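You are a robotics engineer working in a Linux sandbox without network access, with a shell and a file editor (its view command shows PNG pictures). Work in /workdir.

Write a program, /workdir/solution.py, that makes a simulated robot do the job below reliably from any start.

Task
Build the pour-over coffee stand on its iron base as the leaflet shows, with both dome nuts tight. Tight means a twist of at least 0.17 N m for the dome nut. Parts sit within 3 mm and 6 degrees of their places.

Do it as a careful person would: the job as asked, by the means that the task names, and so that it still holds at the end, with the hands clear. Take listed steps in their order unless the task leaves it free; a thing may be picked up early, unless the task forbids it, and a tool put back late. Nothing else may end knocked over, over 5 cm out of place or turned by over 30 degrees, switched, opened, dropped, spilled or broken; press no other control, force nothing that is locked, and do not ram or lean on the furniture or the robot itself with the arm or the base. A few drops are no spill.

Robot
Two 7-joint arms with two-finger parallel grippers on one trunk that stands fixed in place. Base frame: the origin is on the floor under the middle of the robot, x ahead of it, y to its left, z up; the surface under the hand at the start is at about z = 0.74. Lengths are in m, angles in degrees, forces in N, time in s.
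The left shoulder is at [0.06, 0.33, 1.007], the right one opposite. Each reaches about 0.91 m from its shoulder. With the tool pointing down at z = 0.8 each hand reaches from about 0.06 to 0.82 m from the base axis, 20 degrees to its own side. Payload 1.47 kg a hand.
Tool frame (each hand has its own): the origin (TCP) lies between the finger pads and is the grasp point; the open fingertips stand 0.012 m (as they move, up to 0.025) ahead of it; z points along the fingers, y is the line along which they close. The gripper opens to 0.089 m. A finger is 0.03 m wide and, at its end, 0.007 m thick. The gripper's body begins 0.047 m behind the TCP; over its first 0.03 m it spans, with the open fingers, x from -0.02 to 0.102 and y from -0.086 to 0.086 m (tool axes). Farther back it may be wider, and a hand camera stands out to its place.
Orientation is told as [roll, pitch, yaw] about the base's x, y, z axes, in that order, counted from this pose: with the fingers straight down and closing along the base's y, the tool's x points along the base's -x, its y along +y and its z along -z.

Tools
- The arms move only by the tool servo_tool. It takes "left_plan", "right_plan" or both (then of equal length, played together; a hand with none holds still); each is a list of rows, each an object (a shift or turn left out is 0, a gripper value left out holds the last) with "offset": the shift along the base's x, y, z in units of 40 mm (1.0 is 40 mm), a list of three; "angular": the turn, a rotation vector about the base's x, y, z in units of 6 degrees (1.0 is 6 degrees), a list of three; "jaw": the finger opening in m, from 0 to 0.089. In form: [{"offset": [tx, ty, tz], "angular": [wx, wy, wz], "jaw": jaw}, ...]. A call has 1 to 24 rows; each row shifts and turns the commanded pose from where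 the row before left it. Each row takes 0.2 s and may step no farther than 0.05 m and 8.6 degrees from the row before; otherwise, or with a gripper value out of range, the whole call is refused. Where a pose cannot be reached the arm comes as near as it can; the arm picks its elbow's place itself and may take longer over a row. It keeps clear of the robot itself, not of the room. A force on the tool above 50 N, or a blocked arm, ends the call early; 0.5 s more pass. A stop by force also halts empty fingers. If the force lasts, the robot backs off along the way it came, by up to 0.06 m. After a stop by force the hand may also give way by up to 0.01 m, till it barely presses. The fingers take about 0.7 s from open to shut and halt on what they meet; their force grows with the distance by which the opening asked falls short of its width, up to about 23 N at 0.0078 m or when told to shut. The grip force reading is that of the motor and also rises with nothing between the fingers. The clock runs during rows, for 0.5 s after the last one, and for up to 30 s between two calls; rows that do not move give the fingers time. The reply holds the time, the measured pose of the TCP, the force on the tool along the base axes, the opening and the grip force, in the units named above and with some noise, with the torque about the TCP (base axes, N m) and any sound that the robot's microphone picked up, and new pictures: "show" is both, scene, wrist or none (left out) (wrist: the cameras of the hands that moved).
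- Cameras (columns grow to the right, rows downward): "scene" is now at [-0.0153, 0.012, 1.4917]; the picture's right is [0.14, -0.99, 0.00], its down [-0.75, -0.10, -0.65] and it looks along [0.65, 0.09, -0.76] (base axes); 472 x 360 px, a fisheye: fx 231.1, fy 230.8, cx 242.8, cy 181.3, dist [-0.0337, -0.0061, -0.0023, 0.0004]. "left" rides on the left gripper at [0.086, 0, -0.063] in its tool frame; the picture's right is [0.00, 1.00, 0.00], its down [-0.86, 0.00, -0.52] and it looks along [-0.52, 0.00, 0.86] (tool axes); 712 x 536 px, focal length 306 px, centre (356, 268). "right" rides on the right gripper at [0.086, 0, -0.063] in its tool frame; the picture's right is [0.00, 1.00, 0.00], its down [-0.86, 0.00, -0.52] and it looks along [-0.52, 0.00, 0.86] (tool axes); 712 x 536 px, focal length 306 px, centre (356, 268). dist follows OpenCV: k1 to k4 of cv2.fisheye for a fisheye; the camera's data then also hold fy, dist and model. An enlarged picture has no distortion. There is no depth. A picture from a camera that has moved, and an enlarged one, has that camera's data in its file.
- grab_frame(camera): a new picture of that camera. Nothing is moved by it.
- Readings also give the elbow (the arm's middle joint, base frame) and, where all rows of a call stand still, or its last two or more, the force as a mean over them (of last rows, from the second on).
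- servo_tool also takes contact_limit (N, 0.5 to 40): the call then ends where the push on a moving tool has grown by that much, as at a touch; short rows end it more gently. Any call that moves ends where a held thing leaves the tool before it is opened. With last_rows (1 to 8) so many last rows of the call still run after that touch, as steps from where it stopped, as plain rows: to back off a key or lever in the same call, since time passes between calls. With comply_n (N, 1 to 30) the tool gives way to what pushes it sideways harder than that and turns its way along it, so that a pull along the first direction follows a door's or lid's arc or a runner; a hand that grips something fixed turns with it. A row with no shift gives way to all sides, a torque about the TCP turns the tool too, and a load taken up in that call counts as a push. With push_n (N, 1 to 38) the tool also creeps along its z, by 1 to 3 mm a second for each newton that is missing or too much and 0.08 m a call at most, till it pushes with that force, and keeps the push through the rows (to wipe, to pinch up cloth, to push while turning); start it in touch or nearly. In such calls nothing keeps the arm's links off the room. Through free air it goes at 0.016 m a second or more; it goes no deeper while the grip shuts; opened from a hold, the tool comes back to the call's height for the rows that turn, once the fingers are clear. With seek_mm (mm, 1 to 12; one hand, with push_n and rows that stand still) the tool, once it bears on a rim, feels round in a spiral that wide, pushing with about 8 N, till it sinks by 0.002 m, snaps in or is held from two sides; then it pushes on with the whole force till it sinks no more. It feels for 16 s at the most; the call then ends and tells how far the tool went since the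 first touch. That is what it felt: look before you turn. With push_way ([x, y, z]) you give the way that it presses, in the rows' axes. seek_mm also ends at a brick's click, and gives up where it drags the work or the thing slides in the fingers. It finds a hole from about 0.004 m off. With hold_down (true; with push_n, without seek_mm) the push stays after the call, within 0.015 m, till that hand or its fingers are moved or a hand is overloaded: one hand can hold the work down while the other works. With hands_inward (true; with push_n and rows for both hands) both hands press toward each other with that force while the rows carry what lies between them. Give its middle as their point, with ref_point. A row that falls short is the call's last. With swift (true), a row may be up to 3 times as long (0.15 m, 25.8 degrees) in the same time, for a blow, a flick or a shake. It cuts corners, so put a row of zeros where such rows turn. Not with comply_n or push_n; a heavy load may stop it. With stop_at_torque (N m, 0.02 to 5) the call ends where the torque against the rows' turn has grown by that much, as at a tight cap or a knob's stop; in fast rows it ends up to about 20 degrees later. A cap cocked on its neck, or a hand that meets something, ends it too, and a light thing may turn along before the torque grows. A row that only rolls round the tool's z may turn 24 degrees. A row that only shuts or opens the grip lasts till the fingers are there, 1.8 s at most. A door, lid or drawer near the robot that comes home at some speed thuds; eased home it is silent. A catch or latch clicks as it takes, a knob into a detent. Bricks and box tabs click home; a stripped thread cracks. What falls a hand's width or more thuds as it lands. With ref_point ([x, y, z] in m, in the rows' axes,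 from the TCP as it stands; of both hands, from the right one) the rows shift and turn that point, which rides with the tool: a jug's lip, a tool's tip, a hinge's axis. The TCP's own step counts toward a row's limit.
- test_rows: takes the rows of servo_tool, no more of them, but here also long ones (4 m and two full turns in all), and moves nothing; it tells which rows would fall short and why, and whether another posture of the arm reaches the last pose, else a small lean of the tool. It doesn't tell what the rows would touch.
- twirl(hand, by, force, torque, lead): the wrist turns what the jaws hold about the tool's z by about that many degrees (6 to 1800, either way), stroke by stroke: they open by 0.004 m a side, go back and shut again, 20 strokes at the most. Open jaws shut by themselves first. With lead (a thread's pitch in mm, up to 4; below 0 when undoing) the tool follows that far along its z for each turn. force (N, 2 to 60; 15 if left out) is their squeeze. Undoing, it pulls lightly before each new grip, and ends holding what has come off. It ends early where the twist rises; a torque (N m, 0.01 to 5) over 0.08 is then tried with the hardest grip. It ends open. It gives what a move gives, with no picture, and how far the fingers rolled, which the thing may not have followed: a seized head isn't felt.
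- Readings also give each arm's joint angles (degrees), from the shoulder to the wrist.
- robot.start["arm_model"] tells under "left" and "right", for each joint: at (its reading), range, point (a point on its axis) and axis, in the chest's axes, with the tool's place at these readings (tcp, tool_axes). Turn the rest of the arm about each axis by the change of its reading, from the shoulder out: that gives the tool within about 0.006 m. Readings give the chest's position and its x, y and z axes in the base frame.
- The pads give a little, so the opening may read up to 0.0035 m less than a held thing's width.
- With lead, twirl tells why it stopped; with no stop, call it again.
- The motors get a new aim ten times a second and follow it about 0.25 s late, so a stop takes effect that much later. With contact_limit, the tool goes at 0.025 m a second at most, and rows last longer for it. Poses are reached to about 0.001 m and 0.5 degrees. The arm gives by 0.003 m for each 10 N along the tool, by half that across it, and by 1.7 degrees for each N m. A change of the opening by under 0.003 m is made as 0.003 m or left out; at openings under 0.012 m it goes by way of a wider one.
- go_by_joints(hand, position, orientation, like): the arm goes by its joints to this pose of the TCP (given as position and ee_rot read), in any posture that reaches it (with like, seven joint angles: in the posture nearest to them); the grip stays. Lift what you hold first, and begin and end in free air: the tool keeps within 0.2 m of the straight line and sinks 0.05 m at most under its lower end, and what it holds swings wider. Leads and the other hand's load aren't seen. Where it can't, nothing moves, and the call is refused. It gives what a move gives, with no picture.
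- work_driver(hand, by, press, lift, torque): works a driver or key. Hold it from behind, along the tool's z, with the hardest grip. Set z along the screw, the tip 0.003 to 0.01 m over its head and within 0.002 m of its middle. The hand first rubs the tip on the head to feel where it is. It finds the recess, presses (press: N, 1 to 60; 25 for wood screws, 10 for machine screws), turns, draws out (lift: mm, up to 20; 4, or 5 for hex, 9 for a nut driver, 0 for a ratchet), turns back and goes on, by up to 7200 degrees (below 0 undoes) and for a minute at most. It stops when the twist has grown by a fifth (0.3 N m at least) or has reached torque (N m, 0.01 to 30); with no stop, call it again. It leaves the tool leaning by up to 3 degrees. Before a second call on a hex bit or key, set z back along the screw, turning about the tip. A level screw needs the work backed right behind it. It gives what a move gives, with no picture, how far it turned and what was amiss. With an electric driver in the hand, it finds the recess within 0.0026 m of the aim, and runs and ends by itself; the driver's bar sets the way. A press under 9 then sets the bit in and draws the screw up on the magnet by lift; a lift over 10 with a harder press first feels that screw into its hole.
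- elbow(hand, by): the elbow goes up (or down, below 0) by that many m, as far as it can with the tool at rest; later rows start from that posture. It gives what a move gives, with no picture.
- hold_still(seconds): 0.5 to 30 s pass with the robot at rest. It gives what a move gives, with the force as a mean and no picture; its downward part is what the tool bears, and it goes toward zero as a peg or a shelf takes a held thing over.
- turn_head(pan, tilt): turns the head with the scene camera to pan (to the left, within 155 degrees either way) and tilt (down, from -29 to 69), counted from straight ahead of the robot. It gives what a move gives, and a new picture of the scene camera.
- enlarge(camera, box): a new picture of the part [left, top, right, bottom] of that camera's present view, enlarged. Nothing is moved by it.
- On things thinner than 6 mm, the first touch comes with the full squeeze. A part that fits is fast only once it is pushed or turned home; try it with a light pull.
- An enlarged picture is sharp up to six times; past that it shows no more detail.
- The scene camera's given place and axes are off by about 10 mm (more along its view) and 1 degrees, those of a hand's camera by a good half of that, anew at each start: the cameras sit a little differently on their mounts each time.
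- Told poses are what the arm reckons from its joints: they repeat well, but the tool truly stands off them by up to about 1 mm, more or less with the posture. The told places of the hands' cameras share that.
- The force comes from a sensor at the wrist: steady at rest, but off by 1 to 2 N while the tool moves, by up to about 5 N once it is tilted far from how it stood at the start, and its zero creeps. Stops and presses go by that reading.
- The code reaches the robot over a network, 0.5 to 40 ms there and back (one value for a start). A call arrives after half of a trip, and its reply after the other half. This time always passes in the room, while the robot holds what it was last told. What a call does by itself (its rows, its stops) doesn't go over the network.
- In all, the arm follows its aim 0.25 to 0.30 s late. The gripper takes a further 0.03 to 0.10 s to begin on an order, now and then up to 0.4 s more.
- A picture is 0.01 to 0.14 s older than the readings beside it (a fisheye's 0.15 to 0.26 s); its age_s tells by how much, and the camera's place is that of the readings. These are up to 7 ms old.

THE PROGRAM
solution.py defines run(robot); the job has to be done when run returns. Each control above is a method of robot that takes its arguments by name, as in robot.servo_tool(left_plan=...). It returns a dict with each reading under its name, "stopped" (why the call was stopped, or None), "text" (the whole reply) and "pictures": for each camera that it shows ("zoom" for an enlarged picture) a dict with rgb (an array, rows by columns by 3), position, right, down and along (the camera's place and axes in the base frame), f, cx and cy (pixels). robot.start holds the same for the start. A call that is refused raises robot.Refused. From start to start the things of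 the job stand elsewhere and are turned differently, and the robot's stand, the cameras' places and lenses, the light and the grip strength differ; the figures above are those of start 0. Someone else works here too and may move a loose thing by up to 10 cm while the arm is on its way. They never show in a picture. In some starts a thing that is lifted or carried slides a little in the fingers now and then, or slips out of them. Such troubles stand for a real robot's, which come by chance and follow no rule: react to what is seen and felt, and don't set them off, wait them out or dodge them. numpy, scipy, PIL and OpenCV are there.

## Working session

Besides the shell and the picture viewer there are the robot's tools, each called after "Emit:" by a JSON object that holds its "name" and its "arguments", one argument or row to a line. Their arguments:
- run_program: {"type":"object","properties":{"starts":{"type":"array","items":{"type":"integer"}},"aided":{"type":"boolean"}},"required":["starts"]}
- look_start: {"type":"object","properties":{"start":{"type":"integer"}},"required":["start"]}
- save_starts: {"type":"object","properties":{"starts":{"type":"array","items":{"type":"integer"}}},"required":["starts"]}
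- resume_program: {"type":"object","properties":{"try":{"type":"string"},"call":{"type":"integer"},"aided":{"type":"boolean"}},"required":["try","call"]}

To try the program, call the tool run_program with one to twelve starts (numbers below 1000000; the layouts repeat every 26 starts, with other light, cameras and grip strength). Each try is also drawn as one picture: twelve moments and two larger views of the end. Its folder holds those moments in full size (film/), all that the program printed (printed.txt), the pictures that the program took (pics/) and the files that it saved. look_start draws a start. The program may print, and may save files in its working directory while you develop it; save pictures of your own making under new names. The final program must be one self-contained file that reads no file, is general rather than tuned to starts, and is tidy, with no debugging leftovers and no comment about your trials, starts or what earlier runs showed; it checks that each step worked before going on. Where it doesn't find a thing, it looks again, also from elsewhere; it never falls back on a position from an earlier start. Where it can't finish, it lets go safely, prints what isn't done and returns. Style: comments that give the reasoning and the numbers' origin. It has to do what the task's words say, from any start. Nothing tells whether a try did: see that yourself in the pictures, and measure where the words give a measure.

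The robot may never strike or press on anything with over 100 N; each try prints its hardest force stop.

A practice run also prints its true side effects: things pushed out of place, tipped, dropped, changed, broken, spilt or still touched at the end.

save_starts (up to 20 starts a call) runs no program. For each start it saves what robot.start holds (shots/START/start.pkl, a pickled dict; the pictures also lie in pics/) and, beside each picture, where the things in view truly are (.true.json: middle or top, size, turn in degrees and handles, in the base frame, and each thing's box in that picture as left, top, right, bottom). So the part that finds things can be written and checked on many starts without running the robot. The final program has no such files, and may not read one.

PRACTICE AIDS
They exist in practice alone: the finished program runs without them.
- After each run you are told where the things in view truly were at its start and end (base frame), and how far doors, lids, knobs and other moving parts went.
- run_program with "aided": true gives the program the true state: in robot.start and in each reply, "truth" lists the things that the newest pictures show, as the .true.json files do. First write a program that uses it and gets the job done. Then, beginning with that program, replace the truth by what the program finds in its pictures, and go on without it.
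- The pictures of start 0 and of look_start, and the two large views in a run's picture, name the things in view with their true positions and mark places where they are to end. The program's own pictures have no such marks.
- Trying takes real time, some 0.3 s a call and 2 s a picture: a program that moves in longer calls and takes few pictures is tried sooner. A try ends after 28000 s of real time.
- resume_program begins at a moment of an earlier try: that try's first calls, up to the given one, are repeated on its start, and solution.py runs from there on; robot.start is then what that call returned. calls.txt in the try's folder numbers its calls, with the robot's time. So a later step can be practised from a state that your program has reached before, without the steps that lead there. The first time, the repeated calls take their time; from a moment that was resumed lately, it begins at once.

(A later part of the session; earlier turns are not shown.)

```bash
cd /workdir && cat src/a_head.py src/b_shapes.py src/c_vision.py
```

```text
"""Build the pour-over coffee stand: posts, beaker, bridge, dome nuts, dripper, filter.

The parts are found by fitting their outlines to the hand cameras' pictures. A held part is
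measured again in the hand, by the camera that also sees its seat, so that the errors of camera
and arm cancel and a part that slid in the fingers is still set down right.
Lengths are in m and angles in degrees. A pose is a 4 x 4 matrix in the base frame.
"""
import copy
import dataclasses
import functools
import itertools
import math
from collections import Counter, namedtuple

import cv2
import numpy as np
from scipy import ndimage
from scipy.optimize import least_squares
from scipy.spatial import ConvexHull
from scipy.spatial.transform import Rotation

MM = 0.001
UP = np.array([0.0, 0.0, 1.0])


class Trouble(Exception):
    """A step did not work out; the text says what was seen or felt."""


class Lost(Trouble):
    """A part was not found from any side, so trying again is of no use."""


# ---------------------------------------------------------------- poses

def shift(x=0.0, y=0.0, z=0.0):
    pose = np.eye(4)
    pose[:3, 3] = x, y, z
    return pose


def spin(x=0.0, y=0.0, z=0.0):
    """The turn by a rotation vector in degrees."""
    pose = np.eye(4)
    pose[:3, :3] = Rotation.from_rotvec([x, y, z], degrees=True).as_matrix()
    return pose


def apply(pose, points):
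    return np.asarray(points) @ pose[:3, :3].T + pose[:3, 3]


def inverse(pose):
    return np.linalg.inv(pose)


def turn_between(a, b):
    """The rotation vector (base axes, degrees) that takes pose a's axes to pose b's."""
    return Rotation.from_matrix(b[:3, :3] @ a[:3, :3].T).as_rotvec(degrees=True)


def heading(vector):
    return math.degrees(math.atan2(vector[1], vector[0]))


def lean(pose):
    """The angle between the pose's z and the vertical."""
    return math.degrees(math.acos(np.clip(pose[2, 2], -1, 1)))


def apart(a, b):
    """The distance between two poses, seen from above."""
    return float(np.linalg.norm(a[:2, 3] - b[:2, 3]))


def wrap(angle, period=360):
    return (angle + period / 2) % period - period / 2


# ---------------------------------------------------------------- the parts' shapes
# Sizes are in mm, measured on the parts from several calibrated views. A shape is a list of
# convex pieces; its origin lies in the middle of its underside, with z up.
# A cue weighs the relative steps of red, green and blue from outside to inside of an outline;
# relative steps do not depend on the light's brightness or the camera's colour cast.
BRASS = (1.0, 0.0, -1.0)     # more saturated than the wooden table
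GOLD = (1.2, 0.0, -0.4)      # a bright brass rim against dark iron or shadow
DARK = (-0.6, -0.3, 0.0)     # iron and black plastic
WALNUT = (0.0, -0.6, -0.3)   # short of green and blue beside wood, iron and brass alike
GREEN = (-1.5, 1.5, 0.0)     # glaze
GLASS = (-4.0, 3.0, 1.0)     # only a tint, hence the high gain
CORK = (1.0, -1.5, -0.5)     # the beaker's band: redder and darker than glass and table
GLARE = (0.0, 0.0, 0.5)      # flat brass that mirrors a lamp
LIGHT = (0.8, 0.0, 0.0)      # a pale floor or wall inside a dark rim
RED = (3.0, -3.8, 0.8)       # walnut alone, and not the tape or a shadow
GREY = (-1.5, 0.0, 1.5)      # steel mesh, less saturated than the table

# A solid piece hides the outlines of its fellows. A mark is a line drawn on the part; with a
# window, it shows only where it is seen through that opening. Of two cues, either will do.
Piece = namedtuple('Piece', 'corners cues solid window')


def block(half_x, half_y, z0, z1, x=0.0, y=0.0):
    return MM * np.array(list(itertools.product(
        (x - half_x, x + half_x), (y - half_y, y + half_y), {z0, z1})))


def lathe(*profile):
    """The corners of a round body with these (radius, height) pairs."""
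    a = np.linspace(0, 2 * np.pi, 48, endpoint=False)
    return MM * np.vstack([np.c_[r * np.cos(a), r * np.sin(a), np.full(len(a), z)]
                           for r, z in profile])


def rounded(corners, radius):
    """The body, grown all round by the radius."""
    ways = np.array([way for way in itertools.product((-1, 0, 1), repeat=3) if any(way)])
    grown = np.vstack(corners[:, None] + MM * radius * ways / np.linalg.norm(ways, axis=1, keepdims=True))
    return grown[ConvexHull(grown).vertices]


def solid(corners, *cues):
    return Piece(corners, np.resize(cues, (2, 3)) if cues else None, True, None)


def mark(corners, *cues, sign=1, window=None):
    return Piece(corners, sign * np.resize(cues, (2, 3)), False, window)


SOCKET_X, SOCKET_TOP, PLATE_TOP = 76 * MM, 38 * MM, 14 * MM
POST_WOOD, POST_TOP = 112 * MM, 132 * MM
BEAKER_TOP, BRIDGE_THICK = 92 * MM, 8 * MM

SHAPES = {
    'base': [solid(np.vstack([block(98, 50, 2, 12), block(96.5, 48.5, 0, 14)]), DARK)]
    + [piece for x in (-76, 76) for piece in (
        solid(block(11.35, 11.35, 14, 38, x)),
        mark(block(11.35, 11.35, 38, 38, x), GOLD),
        mark(block(8.35, 8.35, 38, 38, x), GOLD, sign=-1))]
    + [solid(lathe((33.6, 14), (33.6, 20))), mark(lathe((33.6, 20)), GOLD), mark(lathe((31, 20)), GOLD, sign=-1)],
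    'post': [solid(rounded(block(6.8, 6.8, 1.2, 110.8), 1.2), WALNUT, BRASS),
             solid(lathe((3, 112), (3, 129), (2, 132))),
             mark(lathe((3, 112), (3, 129), (2, 132)), BRASS)],
    'beaker': [solid(lathe((29, 0), (30, 2), (30, 92)), GLASS, LIGHT)]
    + [mark(lathe((30.1, z)), CORK, np.negative(CORK)) for z in (56, 78)],
    'bridge': [solid(block(87.9, 10.9, 0.1, 7.9), BRASS, GLARE),
               solid(lathe((34, 0), (35, 1), (35, 7), (34, 8)), BRASS, GLARE)],
    'nut': [solid(lathe((12.2, 0), (12.2, 12.5)), BRASS),
            solid(lathe((10.2, 12.5), (9.4, 15.4), (7.2, 18.4), (3.9, 20.3), (0, 21)), BRASS)],
    # Both cones mirror the table, so their rims and floors are the lines to go by.
    'dripper': [solid(lathe((28.2, 16), (46, 65.4))), solid(lathe((33, 10.5), (33, 13.5))),
                solid(lathe((24.5, 0), (24.5, 10))),
                mark(lathe((45.8, 65.3)), GREEN), mark(lathe((42.5, 66.5)), LIGHT, sign=-1),
                mark(lathe((23.1, 16.2)), LIGHT, window=lathe((42, 66.5)))],
    'filter': [solid(lathe((21.5, 0), (45.8, 64.8))),
               mark(lathe((43, 58.3), (45.8, 64.8)), DARK, np.negative(GREEN)),
               mark(lathe((41, 58.6)), LIGHT, window=lathe((43, 64.8))),
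               mark(lathe((20.5, 2.3)), LIGHT, window=lathe((42, 64.8)))],
    # These are only kept clear of. A neighbour's place and the leaflet begin at x = 0.
    'holder': [solid(block(57, 28, 0, 8)), solid(block(47, 17, 8, 32))],
    'rest': [solid(block(66, 24, 0, 14))],
    'neighbour': [solid(block(200, 600, 0, 60, 225)), solid(block(200, 600, 0, 160, 360))],
    'leaflet': [solid(np.vstack([block(90, 800, 0, 0, 90), block(1, 800, 280, 280, 90)]))],
}
# A part that has fallen over shows its side, and may lie against any background.
TOPPLED = {
    'post': [solid(SHAPES['post'][0].corners, RED), *SHAPES['post'][1:]],
    'dripper': [solid(piece.corners, GREEN) for piece in SHAPES['dripper'] if piece.solid],
    'filter': [solid(SHAPES['filter'][0].corners, GREY, DARK), SHAPES['filter'][1]],
}


def shape_at(kind, pose):
    return TOPPLED[kind] if kind in TOPPLED and lean(pose) > 45 else SHAPES[kind]


OPEN = 0.089


def tip_ahead(opening):
    """How far the fingertips stand ahead of the TCP: they swing on 55 mm links."""
    return math.sqrt(0.055 ** 2 - (opening / 2 - 0.009) ** 2) - 0.030


def finger_blocks(opening, sizes=((16, 7, 0, 16), (16, 13, 16, 42), (19, 24, 42, 55), (20, 41, 55, 85))):
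    """Both fingers in the tool frame, from the tip to the knuckle.

    Each block has a half width, a thickness, and how far behind the tip it begins and ends.
    """
    half, tip = opening / 2 / MM, tip_ahead(opening) / MM
    return [block(width, thick / 2, tip - back, tip - front, y=side * (half + thick / 2))
            for side in (-1, 1) for width, thick, front, back in sizes]


def filled(bodies):
    """Points at most 12 mm apart all through the boxes round these bodies."""
    return np.vstack([list(itertools.product(*(np.linspace(a, b, int((b - a) / 0.012) + 2)
                                                for a, b in zip(body.min(0), body.max(0)))))
                      for body in bodies])


@functools.lru_cache(None)
def hand_points(opening, width):
    """The hand in the tool frame, open and shut on this width, as measured with the other hand's camera."""
    tip = tip_ahead(opening) / MM
    body = filled(finger_blocks(opening) + finger_blocks(width)[::4] + [
        block(11, 55 + 0.37 * opening / MM, tip - 90, tip - 55),            # knuckles
        block(26, 54, -85, -47), block(39, 54, -160, -85),                  # body
        block(13, 18, -121, -77, x=-43),                                    # cable box
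        block(25, 9, -125, -85, x=55), block(21, 17, -100, -55, x=91),      # bracket and camera
        block(50, 50, -260, -160)])                                         # wrist
    # The last bend of the arm may stand out to any side.
    return np.vstack([body, lathe((85, -205), (115, -215), (120, -250), (110, -290))])


@functools.lru_cache(None)
def facets(kind):
    """For each solid piece of a shape: its box and the planes of its faces."""
    return [(piece.corners.min(0), piece.corners.max(0),
             np.unique(ConvexHull(piece.corners).equations.round(6), axis=0))
            for piece in SHAPES[kind] if piece.solid]

# ---------------------------------------------------------------- seeing

def told_camera(picture):
    pose = shift(*picture['position'])
    axes = np.column_stack([picture['right'], picture['down'], picture['along']])
    pose[:3, :3] = Rotation.from_matrix(axes).as_matrix()
    return pose


class View:
    """A picture with its camera; eye is the camera's pose in the tool frame."""

    def __init__(self, picture, tool, eye, opening):
        self.f, self.centre = picture['f'], np.array([picture['cx'], picture['cy']])
        self.rgb, self.tool, self.opening = picture['rgb'], tool, opening
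        self.size = np.array(self.rgb.shape[1::-1])
        # The offset keeps the grain of near-black pixels from counting as large relative steps.
        self.colour = cv2.GaussianBlur(self.rgb.astype(np.float32) + 12, (0, 0), 0.7)
        self.mount(eye)

    def mount(self, eye):
        self.pose = self.tool @ eye
        self.free = np.ones(self.rgb.shape[:2], np.uint8)
        self.free[max(0, int(self.centre[1] + 0.66 * self.f)):] = 0  # the camera's own housing
        self.free = self.hiding([apply(self.tool, b) for b in finger_blocks(self.opening)]).free

    def local(self, points):
        return (points - self.pose[:3, 3]) @ self.pose[:3, :3]

    def project(self, points):
        p = self.local(points)
        return self.centre + self.f * p[..., :2] / np.maximum(p[..., 2:], 0.005)

    def scale(self, points):
        """Pixels per metre at these points."""
        return self.f / np.maximum(self.local(points)[..., 2], 0.005)

    def hull(self, corners):
        """The corners on a convex piece's outline, in order, and their pixels."""
        uv = self.project(corners).astype(np.float32)
        order = cv2.convexHull(uv, returnPoints=False).ravel()
        return corners[order], uv[order]

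    def hiding(self, bodies):
        """This view with these convex bodies, and 2 pixels round them, no longer counted as free."""
        view, hidden = copy.copy(self), np.zeros_like(self.free)
        for corners in bodies:
            if self.local(corners)[:, 2].max() > 0.02:
                cv2.fillConvexPoly(hidden, np.int32(self.hull(corners)[1]), 1)
        view.free = self.free & (1 - cv2.dilate(hidden, np.ones((5, 5), np.uint8)))
        return view


def watching(views, points):
    """The five views that show most of these points, the nearest first."""
    shown = {view: is_free(view.free, view.project(points[None])).mean() for view in views}
    ranked = sorted(views, key=lambda view: np.linalg.norm(view.pose[:2, 3] - points.mean(0)[:2]) - 0.3 * shown[view])
    return [view for view in ranked if shown[view] > 0.3][:5]


def sample(image, uv, border=cv2.BORDER_REPLICATE):
    """The image at a 2-D grid of pixel positions; a pixel's middle lies at +0.5."""
    return cv2.remap(image, np.float32(uv - 0.5), None, cv2.INTER_LINEAR, borderMode=border)


def is_free(mask, uv):
    return sample(mask, uv, cv2.BORDER_CONSTANT) > 0


def outside(polygon, points):
    """How far 2-D points lie beyond the sides of a convex polygon; below 0 inside it."""
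    out = (np.roll(polygon, -1, 0) - polygon)[:, ::-1] * [1, -1]
    out = out / (np.linalg.norm(out, axis=1, keepdims=True) + 1e-9)
    return (points @ out.T - (polygon * out).sum(1)).max(1)


Outline = namedtuple('Outline', 'points normals cues')


def outline(shape, pose, view, mask, spacing):
    """Points on the shape's visible outlines, with outward normals in the picture and cues."""
    hulls = [view.hull(apply(pose, piece.corners)) for piece in shape]
    found = []
    for piece, (corners, uv) in zip(shape, hulls):
        if piece.cues is None or len(uv) < 3 or view.local(corners)[:, 2].min() < 0.02:
            continue
        sides, edges = np.roll(corners, -1, 0) - corners, np.roll(uv, -1, 0) - uv
        lengths = np.linalg.norm(edges, axis=1) + 1e-9
        ends = np.cumsum(lengths)
        at = np.arange(0.5, ends[-1] / spacing) * spacing
        k = np.searchsorted(ends, at)
        points = corners[k] + sides[k] * (1 - (ends[k] - at) / lengths[k])[:, None]
        normals = edges[k, ::-1] * [1, -1] / lengths[k, None]
        if not len(points):
            continue
        pixels = view.project(points)
        keep = is_free(mask, pixels[None])[0]
        for other, (_, rim) in zip(shape, hulls):
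            if piece.solid and other.solid and other is not piece:
                keep &= outside(rim, pixels) > 1
        if piece.window is not None:
            keep &= outside(view.hull(apply(pose, piece.window))[1], pixels) < 0
        found.append((points[keep], normals[keep], np.tile(piece.cues, (keep.sum(), 1, 1))))
    found = found or [(np.zeros((0, 3)), np.zeros((0, 2)), np.zeros((0, 2, 3)))]
    return Outline(*map(np.vstack, zip(*found)))


EDGE = 0.08  # the least cue step that counts as an edge: above the grain and the wood's pattern


def clearest(changes, cues):
    """For each point's row of colour changes: the step in the better of the point's two cues."""
    return np.maximum(*(changes @ np.float32(cues[:, k, :, None]) for k in (0, 1)))[..., 0]


def nearest_edges(view, line, span):
    """For each outline point: how many pixels out along its normal the best edge lies."""
    steps = np.arange(-14, 15) / 12
    uv = view.project(line.points)[:, None] + line.normals[:, None] * (span[:, None] * steps)[..., None]
    colour = sample(view.colour, uv)
    change = (colour[:, :-4] - colour[:, 4:]) / colour.mean(1, keepdims=True)
    strength = clearest(change, line.cues)
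    # The step is taken over a third of the span; a short span sees only part of a soft edge.
    strength *= np.maximum(1, 6 / span)[:, None]
    peak = np.zeros(strength.shape, bool)
    peak[:, 1:-1] = (strength[:, 1:-1] >= strength[:, :-2]) & (strength[:, 1:-1] > strength[:, 2:])
    merit = np.sqrt(np.maximum(strength, 0)) * peak * (1 - 0.5 * steps[2:-2] ** 2)
    k, n = np.clip(merit.argmax(1), 1, 23), np.arange(len(span))
    before, best, after = strength[n, k - 1], strength[n, k], strength[n, k + 1]
    fraction = 0.5 * (after - before) / np.maximum(2 * best - before - after, 1e-6)
    return (k - 12 + np.clip(fraction, -1, 1)) / 12 * span, peak[n, k] & (best > EDGE)


Fit = namedtuple('Fit', 'pose support count')

# How far (mm) along and by how much (degrees) about x, y and z a fit may leave its first guess.
ON_TABLE = (20, 20, 1, 0.01, 0.01, 10)
UPRIGHT = (20, 20, 20, 0.01, 0.01, 10)
LOOSE = (20, 20, 20, 15, 15, 15)


def fit(shape, guess, views, freedom=ON_TABLE, spans=(3, 2, 1.2, 0.7, 0.5), frame=None):
    """Move the shape till its outlines lie on the pictures' edges.

    Each round looks for edges within a span (mm) of the outlines and solves for the pose by
    reweighted least squares. The freedom counts in the frame, or else in the base's axes.
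    support is the share of the visible points that end on an edge.
    """
    prior = np.diag(1 / (np.array(freedom) * np.repeat([MM, math.radians(1)], 3)) ** 2)
    frame = shift(*guess[:3, 3]) if frame is None else frame
    pose, riding, support, count = frame, inverse(frame) @ guess, 0.0, 0
    for span in spans:
        rows = []
        for view in views:
            spacing = np.clip(2 * MM * view.scale(guess[:3, 3]), 2.5, 6)
            line = outline(shape, pose @ riding, view, view.free, spacing)
            if not len(line.points):
                continue
            scale = view.scale(line.points)
            reach = np.maximum(span * MM * scale, 2.0)
            offset, seen = nearest_edges(view, line, reach)
            # The normal's direction in space: moving a point along it moves its pixel outward.
            p = view.local(line.points)
            way = np.c_[line.normals, -(line.normals * p[:, :2]).sum(1) / p[:, 2]] * scale[:, None]
            way = way @ view.pose[:3, :3].T @ pose[:3, :3]
            lever = np.cross(apply(inverse(pose), line.points), way)
            rows.append((np.c_[way, lever], offset, seen, reach, np.hypot(0.7, 0.2 * MM * scale)))
        if not rows:
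            return Fit(guess, 0.0, 0)
        slope, offset, seen, reach, noise = map(np.concatenate, zip(*rows))
        gone = inverse(frame) @ pose
        gone = np.r_[gone[:3, 3], Rotation.from_matrix(gone[:3, :3]).as_rotvec()]
        step = np.zeros(6)
        for width in (0.8, 0.5, 0.3, 0.2, 0.2):
            miss = (offset - slope @ step) / np.maximum(width * reach, noise)
            # Neighbouring points share their errors, so ten of them count as one.
            weight = seen / (1 + miss ** 2) ** 2 / noise ** 2 / 10
            step = np.linalg.solve(slope.T * weight @ slope + prior,
                                   slope.T * weight @ offset - prior @ gone)
        pose = pose @ shift(*step[:3]) @ spin(*np.degrees(step[3:]))
        support, count = np.mean(seen & (abs(offset - slope @ step) < 1.5 * noise)), len(seen)
    return Fit(pose @ riding, float(support), count)


def scan(shape, guesses, views, radius, step, axes=np.eye(3)[:2]):
    """Slide each guess over a grid along two axes; give (score, pose), the best guess first."""
    line = np.arange(-radius, radius + step / 2, step)
    grid = np.array(list(itertools.product(line, line))) @ axes
    totals = np.zeros((len(guesses), 2, len(grid)))
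    for view in views:
        gap = max(1.0, step * view.scale(guesses[0][:3, 3]))
        if gap > 40:
            continue
        image = np.log(cv2.GaussianBlur(view.colour, (0, 0), 0.4 * gap))
        everywhere = np.ones_like(view.free)
        for total, guess in zip(totals, guesses):
            points, normals, cues = outline(shape, guess, view, everywhere, 3 * gap)
            if len(points):
                uv = view.project(points[:, None] + grid)
                out = gap * normals[:, None]
                edge = clearest(sample(image, uv - out) - sample(image, uv + out), cues)
                free = is_free(view.free, uv)
                total += (np.clip(edge / (5 * EDGE), -1, 1) * free).sum(0), 0.8 * free.sum(0) + 0.2 * len(uv)
    scores = totals[:, 0] / (totals[:, 1] + 12)  # a handful of points proves little
    best = [(s.max(), shift(*grid[s.argmax()]) @ guess) for s, guess in zip(scores, guesses)]
    return sorted(best, key=lambda pair: -pair[0])


CELL = 3 * MM


def level_map(views, heights, area):
    """The area (x0, x1, y0, y1) from above: x, y and the log colour against the table's.

    The views are laid onto level planes at the given heights. They agree only about things that
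    really are at those heights, so their median drops what merely lines up in one picture.
    """
    x, y = np.meshgrid(np.arange(area[0], area[1], CELL), np.arange(area[2], area[3], CELL), indexing='ij')
    layers = []
    for view, z in itertools.product(views, heights):
        uv = view.project(np.dstack([x, y, np.full(x.shape, z)]))
        layer, free = np.log(sample(view.colour, uv)), is_free(view.free, uv)
        if free.any():
            layers.append(np.ma.array(layer - np.median(layer[free], axis=0), mask=np.dstack([~free] * 3)))
    colour = np.ma.median(np.ma.stack(layers), axis=0).filled(0) if layers else np.zeros(x.shape + (3,))
    return x, y, colour


def blobs(views, cue, heights, size, area):
    """Places in the area where a patch of this size stands out in the cue, the clearest first."""
    x, y, colour = level_map(views, heights, area)
    contrast = (ndimage.gaussian_filter(colour @ cue, 0.25 * size / CELL, mode='constant')
                - ndimage.gaussian_filter(colour @ cue, 0.8 * size / CELL, mode='constant'))
    peaks = np.flatnonzero(contrast == ndimage.maximum_filter(contrast, int(size / CELL) | 1))
    peaks = peaks[np.argsort(-contrast.flat[peaks])]
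    return list(zip(x.flat[peaks], y.flat[peaks]))


def calibrate(views):
    """The camera's true place on its mount, from views of the same things from several sides.

    Two rays to one feature meet only if the mount is right. Returns the correction, or None if
    too few features agree.
    """
    sift, features = cv2.SIFT_create(2000, contrastThreshold=0.015), []
    for view in views:
        keys, words = sift.detectAndCompute(cv2.cvtColor(view.rgb, cv2.COLOR_RGB2GRAY), view.free)
        if len(keys) > 10:
            # OpenCV's SIFT reports positions a quarter pixel short of this picture convention.
            uv = (np.array([key.pt for key in keys]) + 0.25 - view.centre) / view.f
            rays = np.c_[uv, np.ones(len(uv))]
            features.append((view.pose, rays / np.linalg.norm(rays, axis=1, keepdims=True),
                             np.sqrt(words / words.sum(1, keepdims=True))))
    pairs = [(told_a, rays_a[best.queryIdx], told_b, rays_b[best.trainIdx])
             for (told_a, rays_a, words_a), (told_b, rays_b, words_b) in itertools.combinations(features, 2)
             for best, second in cv2.BFMatcher().knnMatch(words_a, words_b, k=2)
             if best.distance < 0.75 * second.distance]
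    if len(pairs) < 100:
        return None
    told_a, rays_a, told_b, rays_b = map(np.array, zip(*pairs))

    def mount(x):
        return shift(*x[:3] * MM) @ spin(*x[3:])

    def meet(x):
        """By how many pixels the rays of each pair miss, and how far away they pass."""
        a, b = told_a @ mount(x), told_b @ mount(x)
        u, v = np.einsum('nij,nj->ni', a[:, :3, :3], rays_a), np.einsum('nij,nj->ni', b[:, :3, :3], rays_b)
        base, across = b[:, :3, 3] - a[:, :3, 3], np.cross(u, v)
        sine = np.linalg.norm(across, axis=1) + 1e-9
        far = np.array([(np.cross(base, ray) * across).sum(1) / sine ** 2 for ray in (v, u)])
        return (base * across).sum(1) / sine / np.hypot(*far) * views[0].f, far

    x = np.zeros(6)
    for gate, soft in ((15, 3), (4, 0.5), (1.5, 0.3)):
        miss, far = meet(x)
        keep = (abs(miss) < gate) & (far.min(0) > 0.1) & (far.max(0) < 0.8)
        if keep.sum() < 80:
            return None
        x = least_squares(lambda x: meet(x)[0][keep], x, loss='cauchy', f_scale=soft).x
    return mount(x)
```

```bash
cd /workdir && cat src/d_arm.py src/e_find.py src/f_plan.py
```

```text
# ---------------------------------------------------------------- moving

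FINGERS_DOWN = spin(x=180)  # with the camera on the far side, the wrist is mid-way in its range


def hand(x, y, z, yaw=0.0, tilt=0.0, roll=0.0):
    """A tool pose. The camera stands off toward yaw; tilt swings the fingers that way too."""
    return shift(x, y, z) @ spin(z=yaw) @ spin(y=-tilt) @ spin(x=roll) @ FINGERS_DOWN


class Arm:
    """One arm with its gripper and camera."""

    def __init__(self, robot, side):
        self.robot, self.side = robot, side
        self.sign = 1 if side == 'left' else -1
        self.shoulder = np.array([0.06, 0.33 * self.sign, 1.007])
        self.table = 0.74  # the table's height as this arm reckons it; refined in the survey
        self.read(robot.start)
        # Rows count from the last commanded pose, which the arm misses by up to 0.7 mm.
        self.aim = self.pose
        self.eye = self.told_eye = inverse(self.pose) @ told_camera(robot.start['pictures'][side])
        self.last = None

    def read(self, reply):
        self.reply = reply
        self.pose = shift(*reply[f'{self.side}_position'])
        turn = Rotation.from_euler('xyz', reply[f'{self.side}_ee_rot'], degrees=True)
        self.pose[:3, :3] = turn.as_matrix() @ np.diag([-1, 1, -1])
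        self.opening = reply[f'{self.side}_grip_width']
        self.force = np.array(reply[f'{self.side}_ft_force'])

    def spare_reach(self, pose):
        """By how much the wrist is nearer than a stretched arm and farther than a folded one.

        From the arm model: the links span 0.649 m at most, and the wrist's middle lies 0.247 m
        behind the TCP and 0.076 m off the tool's axis, on the side toward the shoulder.
        """
        way = apply(inverse(pose), self.shoulder) + [0, 0, 0.247]
        span = math.hypot(math.hypot(way[0], way[1]) - 0.076, way[2])
        return min(0.649 - span, span - 0.17)

    def leaned(self, pose, spare=4 * MM):
        """The pose, leaned outward just as far as a stretched arm calls for."""
        outward = spin(z=self.bearing(pose))[:3, 1]
        for angle in np.arange(0, 30, 0.5):
            leaning = spin(*-angle * outward) @ pose
            leaning[:3, 3] = pose[:3, 3]
            if self.spare_reach(leaning) >= spare:
                return leaning
        return pose

    def bearing(self, pose):
        return heading(pose[:3, 3] - self.shoulder)

    def line(self, goal, count, start=None):
        """Poses from start to goal, turning the way round that spares the wrist's range."""
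        start = self.aim if start is None else start
        yaw = wrap(heading(goal[:3, 0]) - heading(start[:3, 0]))
        if abs(yaw) > 45:
            now = self.sign * self.reply[f'{self.side}_joint angles'][6]
            then = now + yaw - self.bearing(goal) + self.bearing(start)
            yaw += wrap(then) - then
        rest, poses = turn_between(start, spin(z=-yaw) @ goal), []
        for t in np.arange(1, count + 1) / count:
            pose = spin(z=yaw * t) @ spin(*rest * t) @ start
            pose[:3, 3] = (1 - t) * start[:3, 3] + t * goal[:3, 3]
            poses.append(pose)
        return poses

    def swing(self, pose):
        """Go by the joints, high above the table, to the posture with the elbow on top.

        Left to itself the elbow wanders from move to move, till a joint is at its end.
        """
        bearing = self.bearing(pose)
        like = [-self.sign * bearing, 20, 0, 90, 0, 60, self.sign * wrap(heading(pose[:3, 0]) - bearing)]
        turn = Rotation.from_matrix(pose[:3, :3] @ np.diag([-1, 1, -1])).as_euler('xyz', degrees=True)
        try:
            self.read(self.robot.go_by_joints(hand=self.side, position=pose[:3, 3].tolist(),
                                              orientation=turn.tolist(), like=like))
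            self.aim = pose if np.linalg.norm((pose - self.pose)[:3, 3]) < 2 * MM else self.pose
        except self.robot.Refused:
            self.go(*map(self.leaned, self.line(pose, 12)))

    def servo(self, rows, **options):
        """Play rows, 24 to a call. Returns why a call was stopped, or None."""
        for first in range(0, len(rows), 24):
            self.read(self.robot.servo_tool(**{f'{self.side}_plan': rows[first:first + 24]}, **options))
            stopped = self.reply['stopped']
            if stopped or 'out of reach' in self.reply['text']:
                self.aim = self.pose  # the robot now counts from where the tool got
            if stopped and 'left the tool' in stopped:
                raise Trouble(f'a part slipped out of the {self.side} hand')
            if stopped:
                return stopped
        return None

    def follow(self, poses, step=0.03, rest=2, jaw=None, **options):
        """Go through the poses in rows of at most step (m) and 8 degrees, then let the arm settle."""
        rows = []
        for pose in poses:
            way, turn = pose[:3, 3] - self.aim[:3, 3], turn_between(self.aim, pose)
            count = max(1, math.ceil(np.linalg.norm(way) / step - 1e-6), math.ceil(np.linalg.norm(turn) / 8))
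            rows += [{'offset': (way / count / 0.04).tolist(), 'angular': (turn / count / 6).tolist()}] * count
            self.aim = pose
        rows += [{'offset': [0, 0, 0]}] * rest
        if jaw is not None:
            rows[0] = {**rows[0], 'jaw': jaw}
        return self.servo(rows, **options)

    def go(self, *poses, rest=2, **options):
        """A move through free air, which has to arrive."""
        for _ in range(2):
            stopped = self.follow(poses, rest=rest, **options)
            short = np.linalg.norm(self.pose[:3, 3] - poses[-1][:3, 3])
            if stopped:
                raise Trouble(f'the {self.side} arm was {stopped}')
            # The arm sags by up to 2.5 mm, and without rows of rest it is still on its way.
            if short < (3 if rest else 6) * MM and apart(self.aim, poses[-1]) < MM:
                return
            self.aim, poses = self.pose, poses[-1:]
        if short > 3 * MM:
            raise Trouble(f'the {self.side} arm ended {short / MM:.0f} mm from its aim')

    def rise(self, height, **options):
        self.go(shift(z=height) @ self.aim, **options)

    def feel(self, goal, step, limit=5):
        """Go to the goal, but stop at a touch. Returns whether there was one.

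        The motors follow 0.25 s late, so the hand runs on for about one step after a touch.
        """
        start = self.aim
        stopped = self.follow([goal], step, rest=1, contact_limit=limit)
        if stopped and "row's line" in stopped:
            # The rows now count from the point on their line that the tool got to.
            way = (goal - start)[:3, 3]
            share = (self.pose - start)[:3, 3] @ way / (way @ way)
            self.aim = spin(*share * turn_between(start, goal)) @ start
            self.aim[:3, 3] = start[:3, 3] + share * way
        return bool(stopped)

    def twirl(self, **options):
        """Turn the held nut. Returns why that ended, or None."""
        self.read(self.robot.twirl(hand=self.side, **options))
        self.aim = self.pose
        return self.reply['stopped']

    def settle(self):
        self.servo([{'offset': [0, 0, 0]}])

    def set_jaw(self, opening):
        self.servo([{'jaw': opening}, {'offset': [0, 0, 0]}])

    def look(self, at=None):
        """A picture of the hand's camera; given points, an enlargement of them in the last one."""
        if at is None:
            picture = self.robot.grab_frame(camera=self.side)['pictures'][self.side]
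        else:
            uv, size = self.last.project(at), self.last.size
            low, high = uv.min(0) - 8, uv.max(0) + 8
            half = size / 2 * np.clip(((high - low) / size).max(), 1 / 6, 1)
            middle = np.clip((low + high) / 2, half, size - half)
            box = np.r_[middle - half, middle + half].round().astype(int).tolist()
            picture = self.robot.enlarge(camera=self.side, box=box)['pictures']['zoom']
        # The picture's data tell the tool's turn more finely than a reply does. The position stays
        # the reply's: the two differ by up to 1 mm, and it is the reply's that the rows go by.
        tool = told_camera(picture) @ inverse(self.told_eye)
        tool[:3, 3] = self.pose[:3, 3]
        self.pose = tool
        view = View(picture, tool, self.eye, self.opening)
        self.last = view if at is None else self.last
        return view

# ---------------------------------------------------------------- finding the parts

class Thing:
    """A part and where it was last seen."""

    def __init__(self, kind, pose):
        self.kind, self.pose = kind, pose

    @property
    def shape(self):
        return shape_at(self.kind, self.pose)

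    def bodies(self, pose=None):
        pose = self.pose if pose is None else pose
        return [apply(pose, piece.corners) for piece in self.shape if piece.solid]

    def corners(self, pose=None):
        return np.vstack(self.bodies(pose))

    def gap(self, points, least=20 * MM):
        """The distance from the points to the part, if under least; below 0 inside it."""
        points = apply(inverse(self.pose), points)
        for low, high, planes in facets(self.kind):
            near = points[((points > low - least) & (points < high + least)).all(1)]
            least = (near @ planes[:, :3].T + planes[:, 3]).max(1).min(initial=least)
        return least

    def covers(self, place):
        """Whether the place (x, y) lies within the part's outline, seen from above."""
        return any(outside(cv2.convexHull(np.float32(body[:, :2]))[:, 0], np.array([place]))[0] < 5 * MM
                   for body in self.bodies())


# For each kind, in the order of the search: how many there are, the foot's height over the table
# where it is laid out, the cue, heights (mm) and size of the patch that gives it away, how far
# that patch may lie from its middle, the turn after which it looks the same, the least support
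# that a true sighting has, and its lean when it lies on its side (the flat ones don't).
Kind = namedtuple('Kind', 'count foot cue heights size slack period support lying')
KINDS = {
    'base': Kind(1, 0, DARK, (14,), 170 * MM, 60 * MM, 180, 0.55, None),
    'dripper': Kind(1, 0, GREEN, (62,), 80 * MM, 24 * MM, 0, 0.5, 76),
    'filter': Kind(1, 0, DARK, (60,), 80 * MM, 24 * MM, 0, 0.45, 69.5),
    'bridge': Kind(1, 14 * MM, BRASS, (20,), 70 * MM, 50 * MM, 180, 0.5, None),
    'post': Kind(2, 8 * MM, WALNUT, (60, 85, 110), 22 * MM, 6 * MM, 90, 0.45, 90),
    'beaker': Kind(1, 0, GLASS, (5, 30), 55 * MM, 36 * MM, 0, 0.45, 90),
    'nut': Kind(2, 0, BRASS, (12,), 24 * MM, 10 * MM, 0, 0.6, None),
}
TABLE_AREA = (0.26, 0.88, -0.42, 0.48)  # as far as the hands reach
TABLE_FRONT = 0.33  # a little inside the table's front edge


def sightings(kind, views, table, area, others):
    """Fits of upright things of this kind in the area, apart from the others; the surest first."""
    facts, shape, found = KINDS[kind], SHAPES[kind], []
    yaws = np.arange(0, facts.period, 15 if kind == 'post' else 6) if facts.period else [0]
    seeds = blobs(views, facts.cue, table + MM * np.array(facts.heights), facts.size, area)
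    seeds = [seed for seed in seeds if not any(other.covers(seed) for other in others)]
    for x, y in seeds[:4 if facts.period == 180 else 8]:
        guesses = [shift(x, y, table + facts.foot) @ spin(z=yaw) for yaw in yaws]
        near = watching(views, guesses[0][None, :3, 3])
        if near:
            _, pose = scan(shape, guesses, near, facts.slack, max(2 * MM, facts.slack / 14))[0]
            found.append(fit(shape, pose, near, spans=(4, 3, 2, 1.2, 0.7, 0.5)))
    distinct, taken = [], list(others)
    for seen in sorted(found, key=lambda seen: -seen.support):
        if seen.count > 25 and not any(other.covers(seen.pose[:2, 3]) for other in taken):
            distinct.append(seen)
            taken.append(Thing(kind, seen.pose))
    return distinct


def own_area(views, table, base):
    """This job's part of the table: from the base out to the tape, the table's edge and the leaflet.

    Parts of other jobs lie beyond them, and one of these looks just like a dome nut.
    """
    x, y, colour = level_map(views, [table], TABLE_AREA)
    foreign, (base_x, base_y) = abs(colour @ BRASS) > 0.15, base.pose[:2, 3]
    sides = y[0, foreign.mean(0) > 0.75]
    backs = x[foreign[:, abs(y[0] - base_y) < 0.1].mean(1) > 0.6, 0]
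    return (TABLE_AREA[0], min(backs[backs > base_x + 0.1], default=TABLE_AREA[1]),
            max(sides[sides < base_y - 0.1], default=TABLE_AREA[2]),
            min(sides[sides > base_y + 0.1], default=TABLE_AREA[3]))


def middle(kind):
    """From a part's origin to half way up its axis."""
    return shift(z=Thing(kind, shift()).corners()[:, 2].max() / 2)


def lying(kind, step, propped=0):
    """The part's poses on its side, with its middle over the origin, for headings this far apart."""
    if KINDS[kind].lying is None:
        return []
    pose = spin(y=KINDS[kind].lying - propped) @ inverse(middle(kind))
    return [shift(z=-Thing(kind, pose).corners()[:, 2].min()) @ spin(z=yaw) @ pose for yaw in range(0, 360, step)]


def likely_poses(part, views, table, area):
    """Slide the part over the area tile by tile, standing and lying, on the table and on the base."""
    period, tile, found = KINDS[part.kind].period, 0.12, []
    standing = [spin(z=heading(part.pose[:3, 0]) + yaw) for yaw in np.arange(-period / 2, period / 2 + 1, 15)]
    for x, y in itertools.product(*(np.arange(low, high, tile) + tile / 2 for low, high in (area[:2], area[2:]))):
        near = watching(views, filled([block(45, 45, 0, 0)]) + [x, y, table])
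        for poses in filter(None, (standing, lying(part.kind, 10), lying(part.kind, 10, 22))):
            guesses = [shift(x, y, table + z) @ pose for z in (2 * MM, 20 * MM) for pose in poses]
            step = (3 if part.kind == 'nut' else 5) * MM
            found += scan(shape_at(part.kind, poses[0]), guesses, near, tile / 2, step)[:2]
    return [pose for _, pose in sorted(found, key=lambda pair: -pair[0])[:40]]


def try_pose(kind, guess, views, first_views):
    """(merit, pose) for a part that rests about like the guess, perhaps aslant on something.

    What the first survey shows at that pose too is not the part, but a look-alike.
    """
    shape, half, corners = shape_at(kind, guess), middle(kind), Thing(kind, guess).corners()
    near = watching(views, corners)
    guesses = [shift(z=z * MM) @ guess @ half @ spin(x, y) @ inverse(half)
               for x, y, z in itertools.product((-7, 0, 7), (-12, 0, 12), (-10, 0, 10))]
    _, pose = scan(shape, guesses, near, 12 * MM, 3 * MM)[0]
    seen = fit(shape, pose, near, LOOSE, (5, 4, 3, 2, 1.2, 0.7, 0.5), shift(*(pose @ half)[:3, 3]))
    if lean(seen.pose) < 25:
        level = shift(*(seen.pose @ half)[:3, 3]) @ spin(z=heading(seen.pose[:3, 0])) @ inverse(half)
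        level = fit(shape, level, near, UPRIGHT)
        # A nut is too small and round to show a lean.
        seen = level if kind == 'nut' or level.support > seen.support - 0.08 else seen
    before = fit(shape, seen.pose, watching(first_views, corners), (1,) * 6, (1.2, 0.7, 0.5))
    # One full view gives about a point for each millimetre of the part's length.
    few = 0.6 * np.ptp(corners, axis=0).max() / MM
    now, then = (found.support * found.count / (found.count + few) for found in (seen, before))
    return now - then / 2, seen.pose


def search(part, hints, views, first_views, table, area):
    """(merit, pose) for a part that was moved or has fallen: near one of the hints, or anywhere."""
    def best(guesses):
        return max((try_pose(part.kind, guess, views, first_views) for guess in guesses), key=lambda pair: pair[0])

    _, pose = best(hints + likely_poses(part, views, table, area))
    # On their sides, the post's wood and the beaker's glass look the same end for end.
    length = {'post': POST_WOOD, 'beaker': BEAKER_TOP}.get(part.kind)
    return best([pose] + ([pose @ shift(z=length) @ spin(y=180)] if length and lean(pose) > 45 else []))


# Where the left hand looks from (x, y, z, yaw, tilt); the right one mirrors it. The turns about
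# two axes make the camera's place on the hand measurable, and together the views cover the table.
SURVEY = ((0.52, 0.08, 1.00, -180, 0), (0.62, 0.22, 0.98, -165, 0), (0.62, 0.06, 0.98, -90, 0),
          (0.62, 0.16, 0.98, 0, 0), (0.73, 0.02, 0.98, 0, 35), (0.72, 0.22, 0.98, 0, 35),
          (0.52, 0.14, 1.02, 0, 25))
PARK = (0.32, 0.62, 1.05, 45, 0)  # beyond the other hand's reach
# If something is not found, the hands look again from places that are shifted by this much.
NUDGES = ((0, 0, 0), (-0.07, 0.06, 0.04), (-0.12, -0.04, 0.02))


def station(arm, place, nudge=NUDGES[0]):
    x, y, z = np.add(place[:3], nudge)
    return hand(x, arm.sign * y, z, arm.sign * place[3], place[4])


def refine_mount(arm, views):
    """Shift the camera's place so that the finger pads appear where they are."""
    shape = [solid(corners, DARK) for corners in finger_blocks(arm.opening, ((14.3, 1.5, 1.2, 38),))]
    shape += [solid(corners) for corners in finger_blocks(arm.opening + 3 * MM, ((18, 30, -1, 90),))]
    offsets = []
    for view in views:
        bare = copy.copy(view)
        bare.free = np.ones_like(view.free)
        seen = fit(shape, view.tool, [bare], (2, 2, 2, 0.01, 0.01, 0.01), spans=(2, 1.2, 0.8))
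        if seen.support > 0.5:
            offsets.append(view.pose[:3, :3].T @ (view.tool - seen.pose)[:3, 3])
    if len(offsets) >= 3:
        arm.eye = arm.eye @ shift(*np.median(offsets, axis=0))


def survey(arm, nudge):
    """Look the table over, and calibrate the hand's camera from the pictures."""
    views = []
    for place in SURVEY:
        arm.swing(station(arm, place, nudge))
        arm.settle()
        views.append(arm.look())
    arm.swing(station(arm, PARK))
    correction = calibrate(views)
    if correction is None:
        raise Trouble(f'the {arm.side} camera shows too little to be calibrated')
    arm.eye = arm.eye @ correction
    for view in views:
        view.mount(arm.eye)
    refine_mount(arm, views)
    for view in views:
        view.mount(arm.eye)
    return views



# ---------------------------------------------------------------- choosing grips and ways

def pinch(radius, height, slope, depth):
    """Both ways to take a cone's wall: along the wall, with the tips this deep under the rim."""
    rim = shift(0, radius, height) @ spin(x=-slope) @ shift(z=tip_ahead(0) - depth)
    return [rim @ hand(0, 0, 0, yaw) for yaw in (0, 180)]


def tips_at(height, width, yaw=0, tilt=0):
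    """The tool pose that has the fingertips at this height (mm) when they shut on this width."""
    return hand(0, 0, height * MM, yaw, tilt) @ shift(z=-tip_ahead(width * MM))


def sidelong(height, width, tilt, past):
    """A tool pose for a lying part, whose pads get only so far (mm) past its axis, short of the table."""
    corner = 16 * abs(math.cos(math.radians(tilt)))
    return shift(np.sign(tilt) * (past - corner) * MM) @ tips_at(height, width, tilt=tilt)


@dataclasses.dataclass(eq=False)
class Grip:
    tool: np.ndarray  # the tool's pose in the part's frame
    opening: float    # to come with
    width: float      # that is held
    flaw: float       # how much room it is worth to avoid this grip
    makeshift: bool   # serves only to move the part to a free spot


def grips(tools, opening, width, flaw=0):
    return [Grip(tool, opening * MM, width * MM, (flaw + rank / 2) * MM, False) for rank, tool in enumerate(tools)]


def makeshifts(tools, opening, width, flaw=1):
    return [Grip(tool, opening * MM, width * MM, flaw * MM, True) for tool in tools]


# A part that lies is stood up by a grip at about 45 degrees to its axis, so that the hand is never
# level. Where that cannot be reached, a grip square to its axis lays it down elsewhere first.
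ACROSS_CONE = makeshifts([sidelong(21, 70, tilt, 14) for tilt in (90, -90, 115, -115)], 89, 69)
GRIPS = {
    # Tilted by 35 degrees, the camera looks straight down past the post into the socket.
    'post': grips([hand(0, 0, 100 * MM, tilt=35)], 40, 16)
    + makeshifts([sidelong(height, 16, tilt, 5) for height in (35, 60, 85)
                  for tilt in (-45, -60, 65, 90, -90, 115, -115)], 30, 16)
    # Beside its faces, the pads roll a lying post into line as they shut.
    + makeshifts([spin(z=roll) @ sidelong(height, 16, tilt, 2) for height in (35, 60, 85)
                  for tilt in (90, -90) for roll in (18, -18)], 30, 16, flaw=3),
    # The tilt keeps the knuckles behind the posts, between which the beaker goes.
    'beaker': grips([hand(0, 0, 75 * MM, tilt=tilt) for tilt in (35, 45, 15)], 82, 60)
    + makeshifts([hand(0, 0, 75 * MM, tilt=tilt) for tilt in (-45, -55, 60)]
                 + [sidelong(46, 60, tilt, 18) for tilt in (90, -90)], 82, 60),
    # Across the ring, with the tips 4 mm under it. Off its rest, they stay 3 mm over the underside,
    # and close to the stand there is only room to pinch the ring's wall.
    'bridge': grips([tips_at(-4, 70, yaw, tilt) for yaw in (0, 20, -20) for tilt in (0, 12)], 84, 70)
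    + grips([tips_at(3, 70, yaw) for yaw in (0, 20, -20, 42, -42)], 84, 70, flaw=5)
    + makeshifts([spin(z=turn) @ shift(y=28 * MM) @ tips_at(3, 14, yaw)
                  for turn in (0, 30, -30) for yaw in (0, 180)], 26, 14, flaw=3),
    # In line with the tool, to be twirled; the tips stay 2.5 mm over the table and the bridge.
    'nut': grips([tips_at(2.5, 24)], 40, 24) + makeshifts([tips_at(6, 24, tilt=tilt) for tilt in (-15, 15)], 40, 24),
    # Both cones are wider than the jaws. The filter ends only 13 mm above the dripper's rim.
    'dripper': grips(pinch(43 * MM, 66 * MM, 20, 22 * MM), 28, 4) + ACROSS_CONE,
    'filter': grips(pinch(44.5 * MM, 64.8 * MM, 21, 9 * MM), 24, 4) + ACROSS_CONE,
}
AMPLE = 10 * MM  # more room or reach than this makes a grip no better
BACK = shift(z=-25 * MM)  # the fingers come and go along their own line for this far
LIFT = shift(z=32 * MM)  # takes a post out of its 24 mm deep holder


def clearance(poses, points, things):
    """How near points that ride with the tool come to the things, over these tool poses."""
    return min(thing.gap(apply(pose, points)) for pose in poses for thing in things)


def best_turn(arm, kind, grip, pose, things):
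    """(merit, turn about the part's axis) for the best way to use a grip on a part at the pose.

    The merit is the tightest of the margins: to other things, of the reach, of the wrist's range,
    and to a hand so level that the arm comes near the table.
    """
    points, options = hand_points(grip.opening, grip.width), [(-1.0, 0)]
    for yaw in np.arange(0, 360, KINDS[kind].period or 15):
        tool = pose @ spin(z=yaw) @ grip.tool
        wrist = abs(wrap(heading(tool[:3, 0]) - arm.bearing(tool)))
        reach = min(arm.spare_reach(tool), arm.spare_reach(LIFT @ tool))
        merit = min(reach / 2, (135 - wrist) * 0.3 * MM, (70 - lean(tool @ FINGERS_DOWN)) * 0.5 * MM, AMPLE)
        if merit > -AMPLE and apply(tool, points)[:, 2].min() > arm.table - MM:
            merit = min(merit, clearance([tool, tool @ BACK, LIFT @ tool], points, things) - 2 * MM)
            options.append((merit - wrist * 0.01 * MM + min(reach, 0.1) / 100, yaw))
    return max(options)


Plan = namedtuple('Plan', 'merit arm grip pick_turn put_turn')


def holds(arms, kind, pose, things, seat=False):
    """For each arm and grip: the grip, with its merit and best turn at this pose."""
    return {(arm, rank): (grip, *best_turn(arm, kind, grip, pose, things))
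            for arm in arms for rank, grip in enumerate(GRIPS[kind]) if not (seat and grip.makeshift)}


def best_plan(at_start, at_end, failed):
    """The arm and grip that do best both where a part is and where it is to go.

    Each time that one of them has failed makes it count for less, so that others get their turn.
    """
    plans = []
    for (arm, rank), (grip, second, put_turn) in at_end.items():
        _, first, pick_turn = at_start[arm, rank]
        plans.append(Plan(min(first, second) + (first + second) / 10 - grip.flaw, arm, grip, pick_turn, put_turn))
    return max(plans, key=lambda plan: plan.merit - 2 * MM * failed[plan.arm, plan.grip])


def free_spots(arms, near, area, table, things):
    """A few poses on the bare table within reach of these arms, the roomiest and nearest first."""
    rated, spots = [], []
    for x, y in itertools.product(np.arange(TABLE_FRONT + 0.06, area[1], 0.02), np.arange(area[2], area[3], 0.02)):
        spot = shift(x, y, table)
        room = min(thing.gap(np.array([[x, y, table + 5 * MM], [x, y, table + 60 * MM]]), 0.09) for thing in things)
        reach = min(arm.spare_reach(spot @ hand(0, 0, 0.06)) for arm in arms)
        rated.append((min(room, reach + 0.06, x - TABLE_FRONT) - 0.05 * apart(spot, near), spot))
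    rated.sort(key=lambda pair: -pair[0])
    for merit, spot in rated:
        if merit > 0.7 * rated[0][0] and all(apart(spot, other) > 0.05 for other in spots):
            spots.append(spot)
    return spots[:5]


def way_across(arm, goal, points, things):
    """The level part of the way to the goal: as low as leaves 12 mm to everything in between."""
    for height in np.arange(max(arm.aim[2, 3], goal[2, 3]), 1.2, 0.01):
        start, end = (shift(z=height - pose[2, 3]) @ pose for pose in (arm.aim, goal))
        count = 2 + int(apart(start, end) / 0.02 + np.linalg.norm(turn_between(start, end)) / 15)
        poses = [arm.leaned(pose) for pose in [start] + arm.line(end, count, start)]
        lowest = min(apply(pose, points)[:, 2].min() for pose in poses)
        if min(lowest - arm.table, clearance(poses, points, things)) > 12 * MM:
            return poses
    raise Trouble('there is no free way')
```

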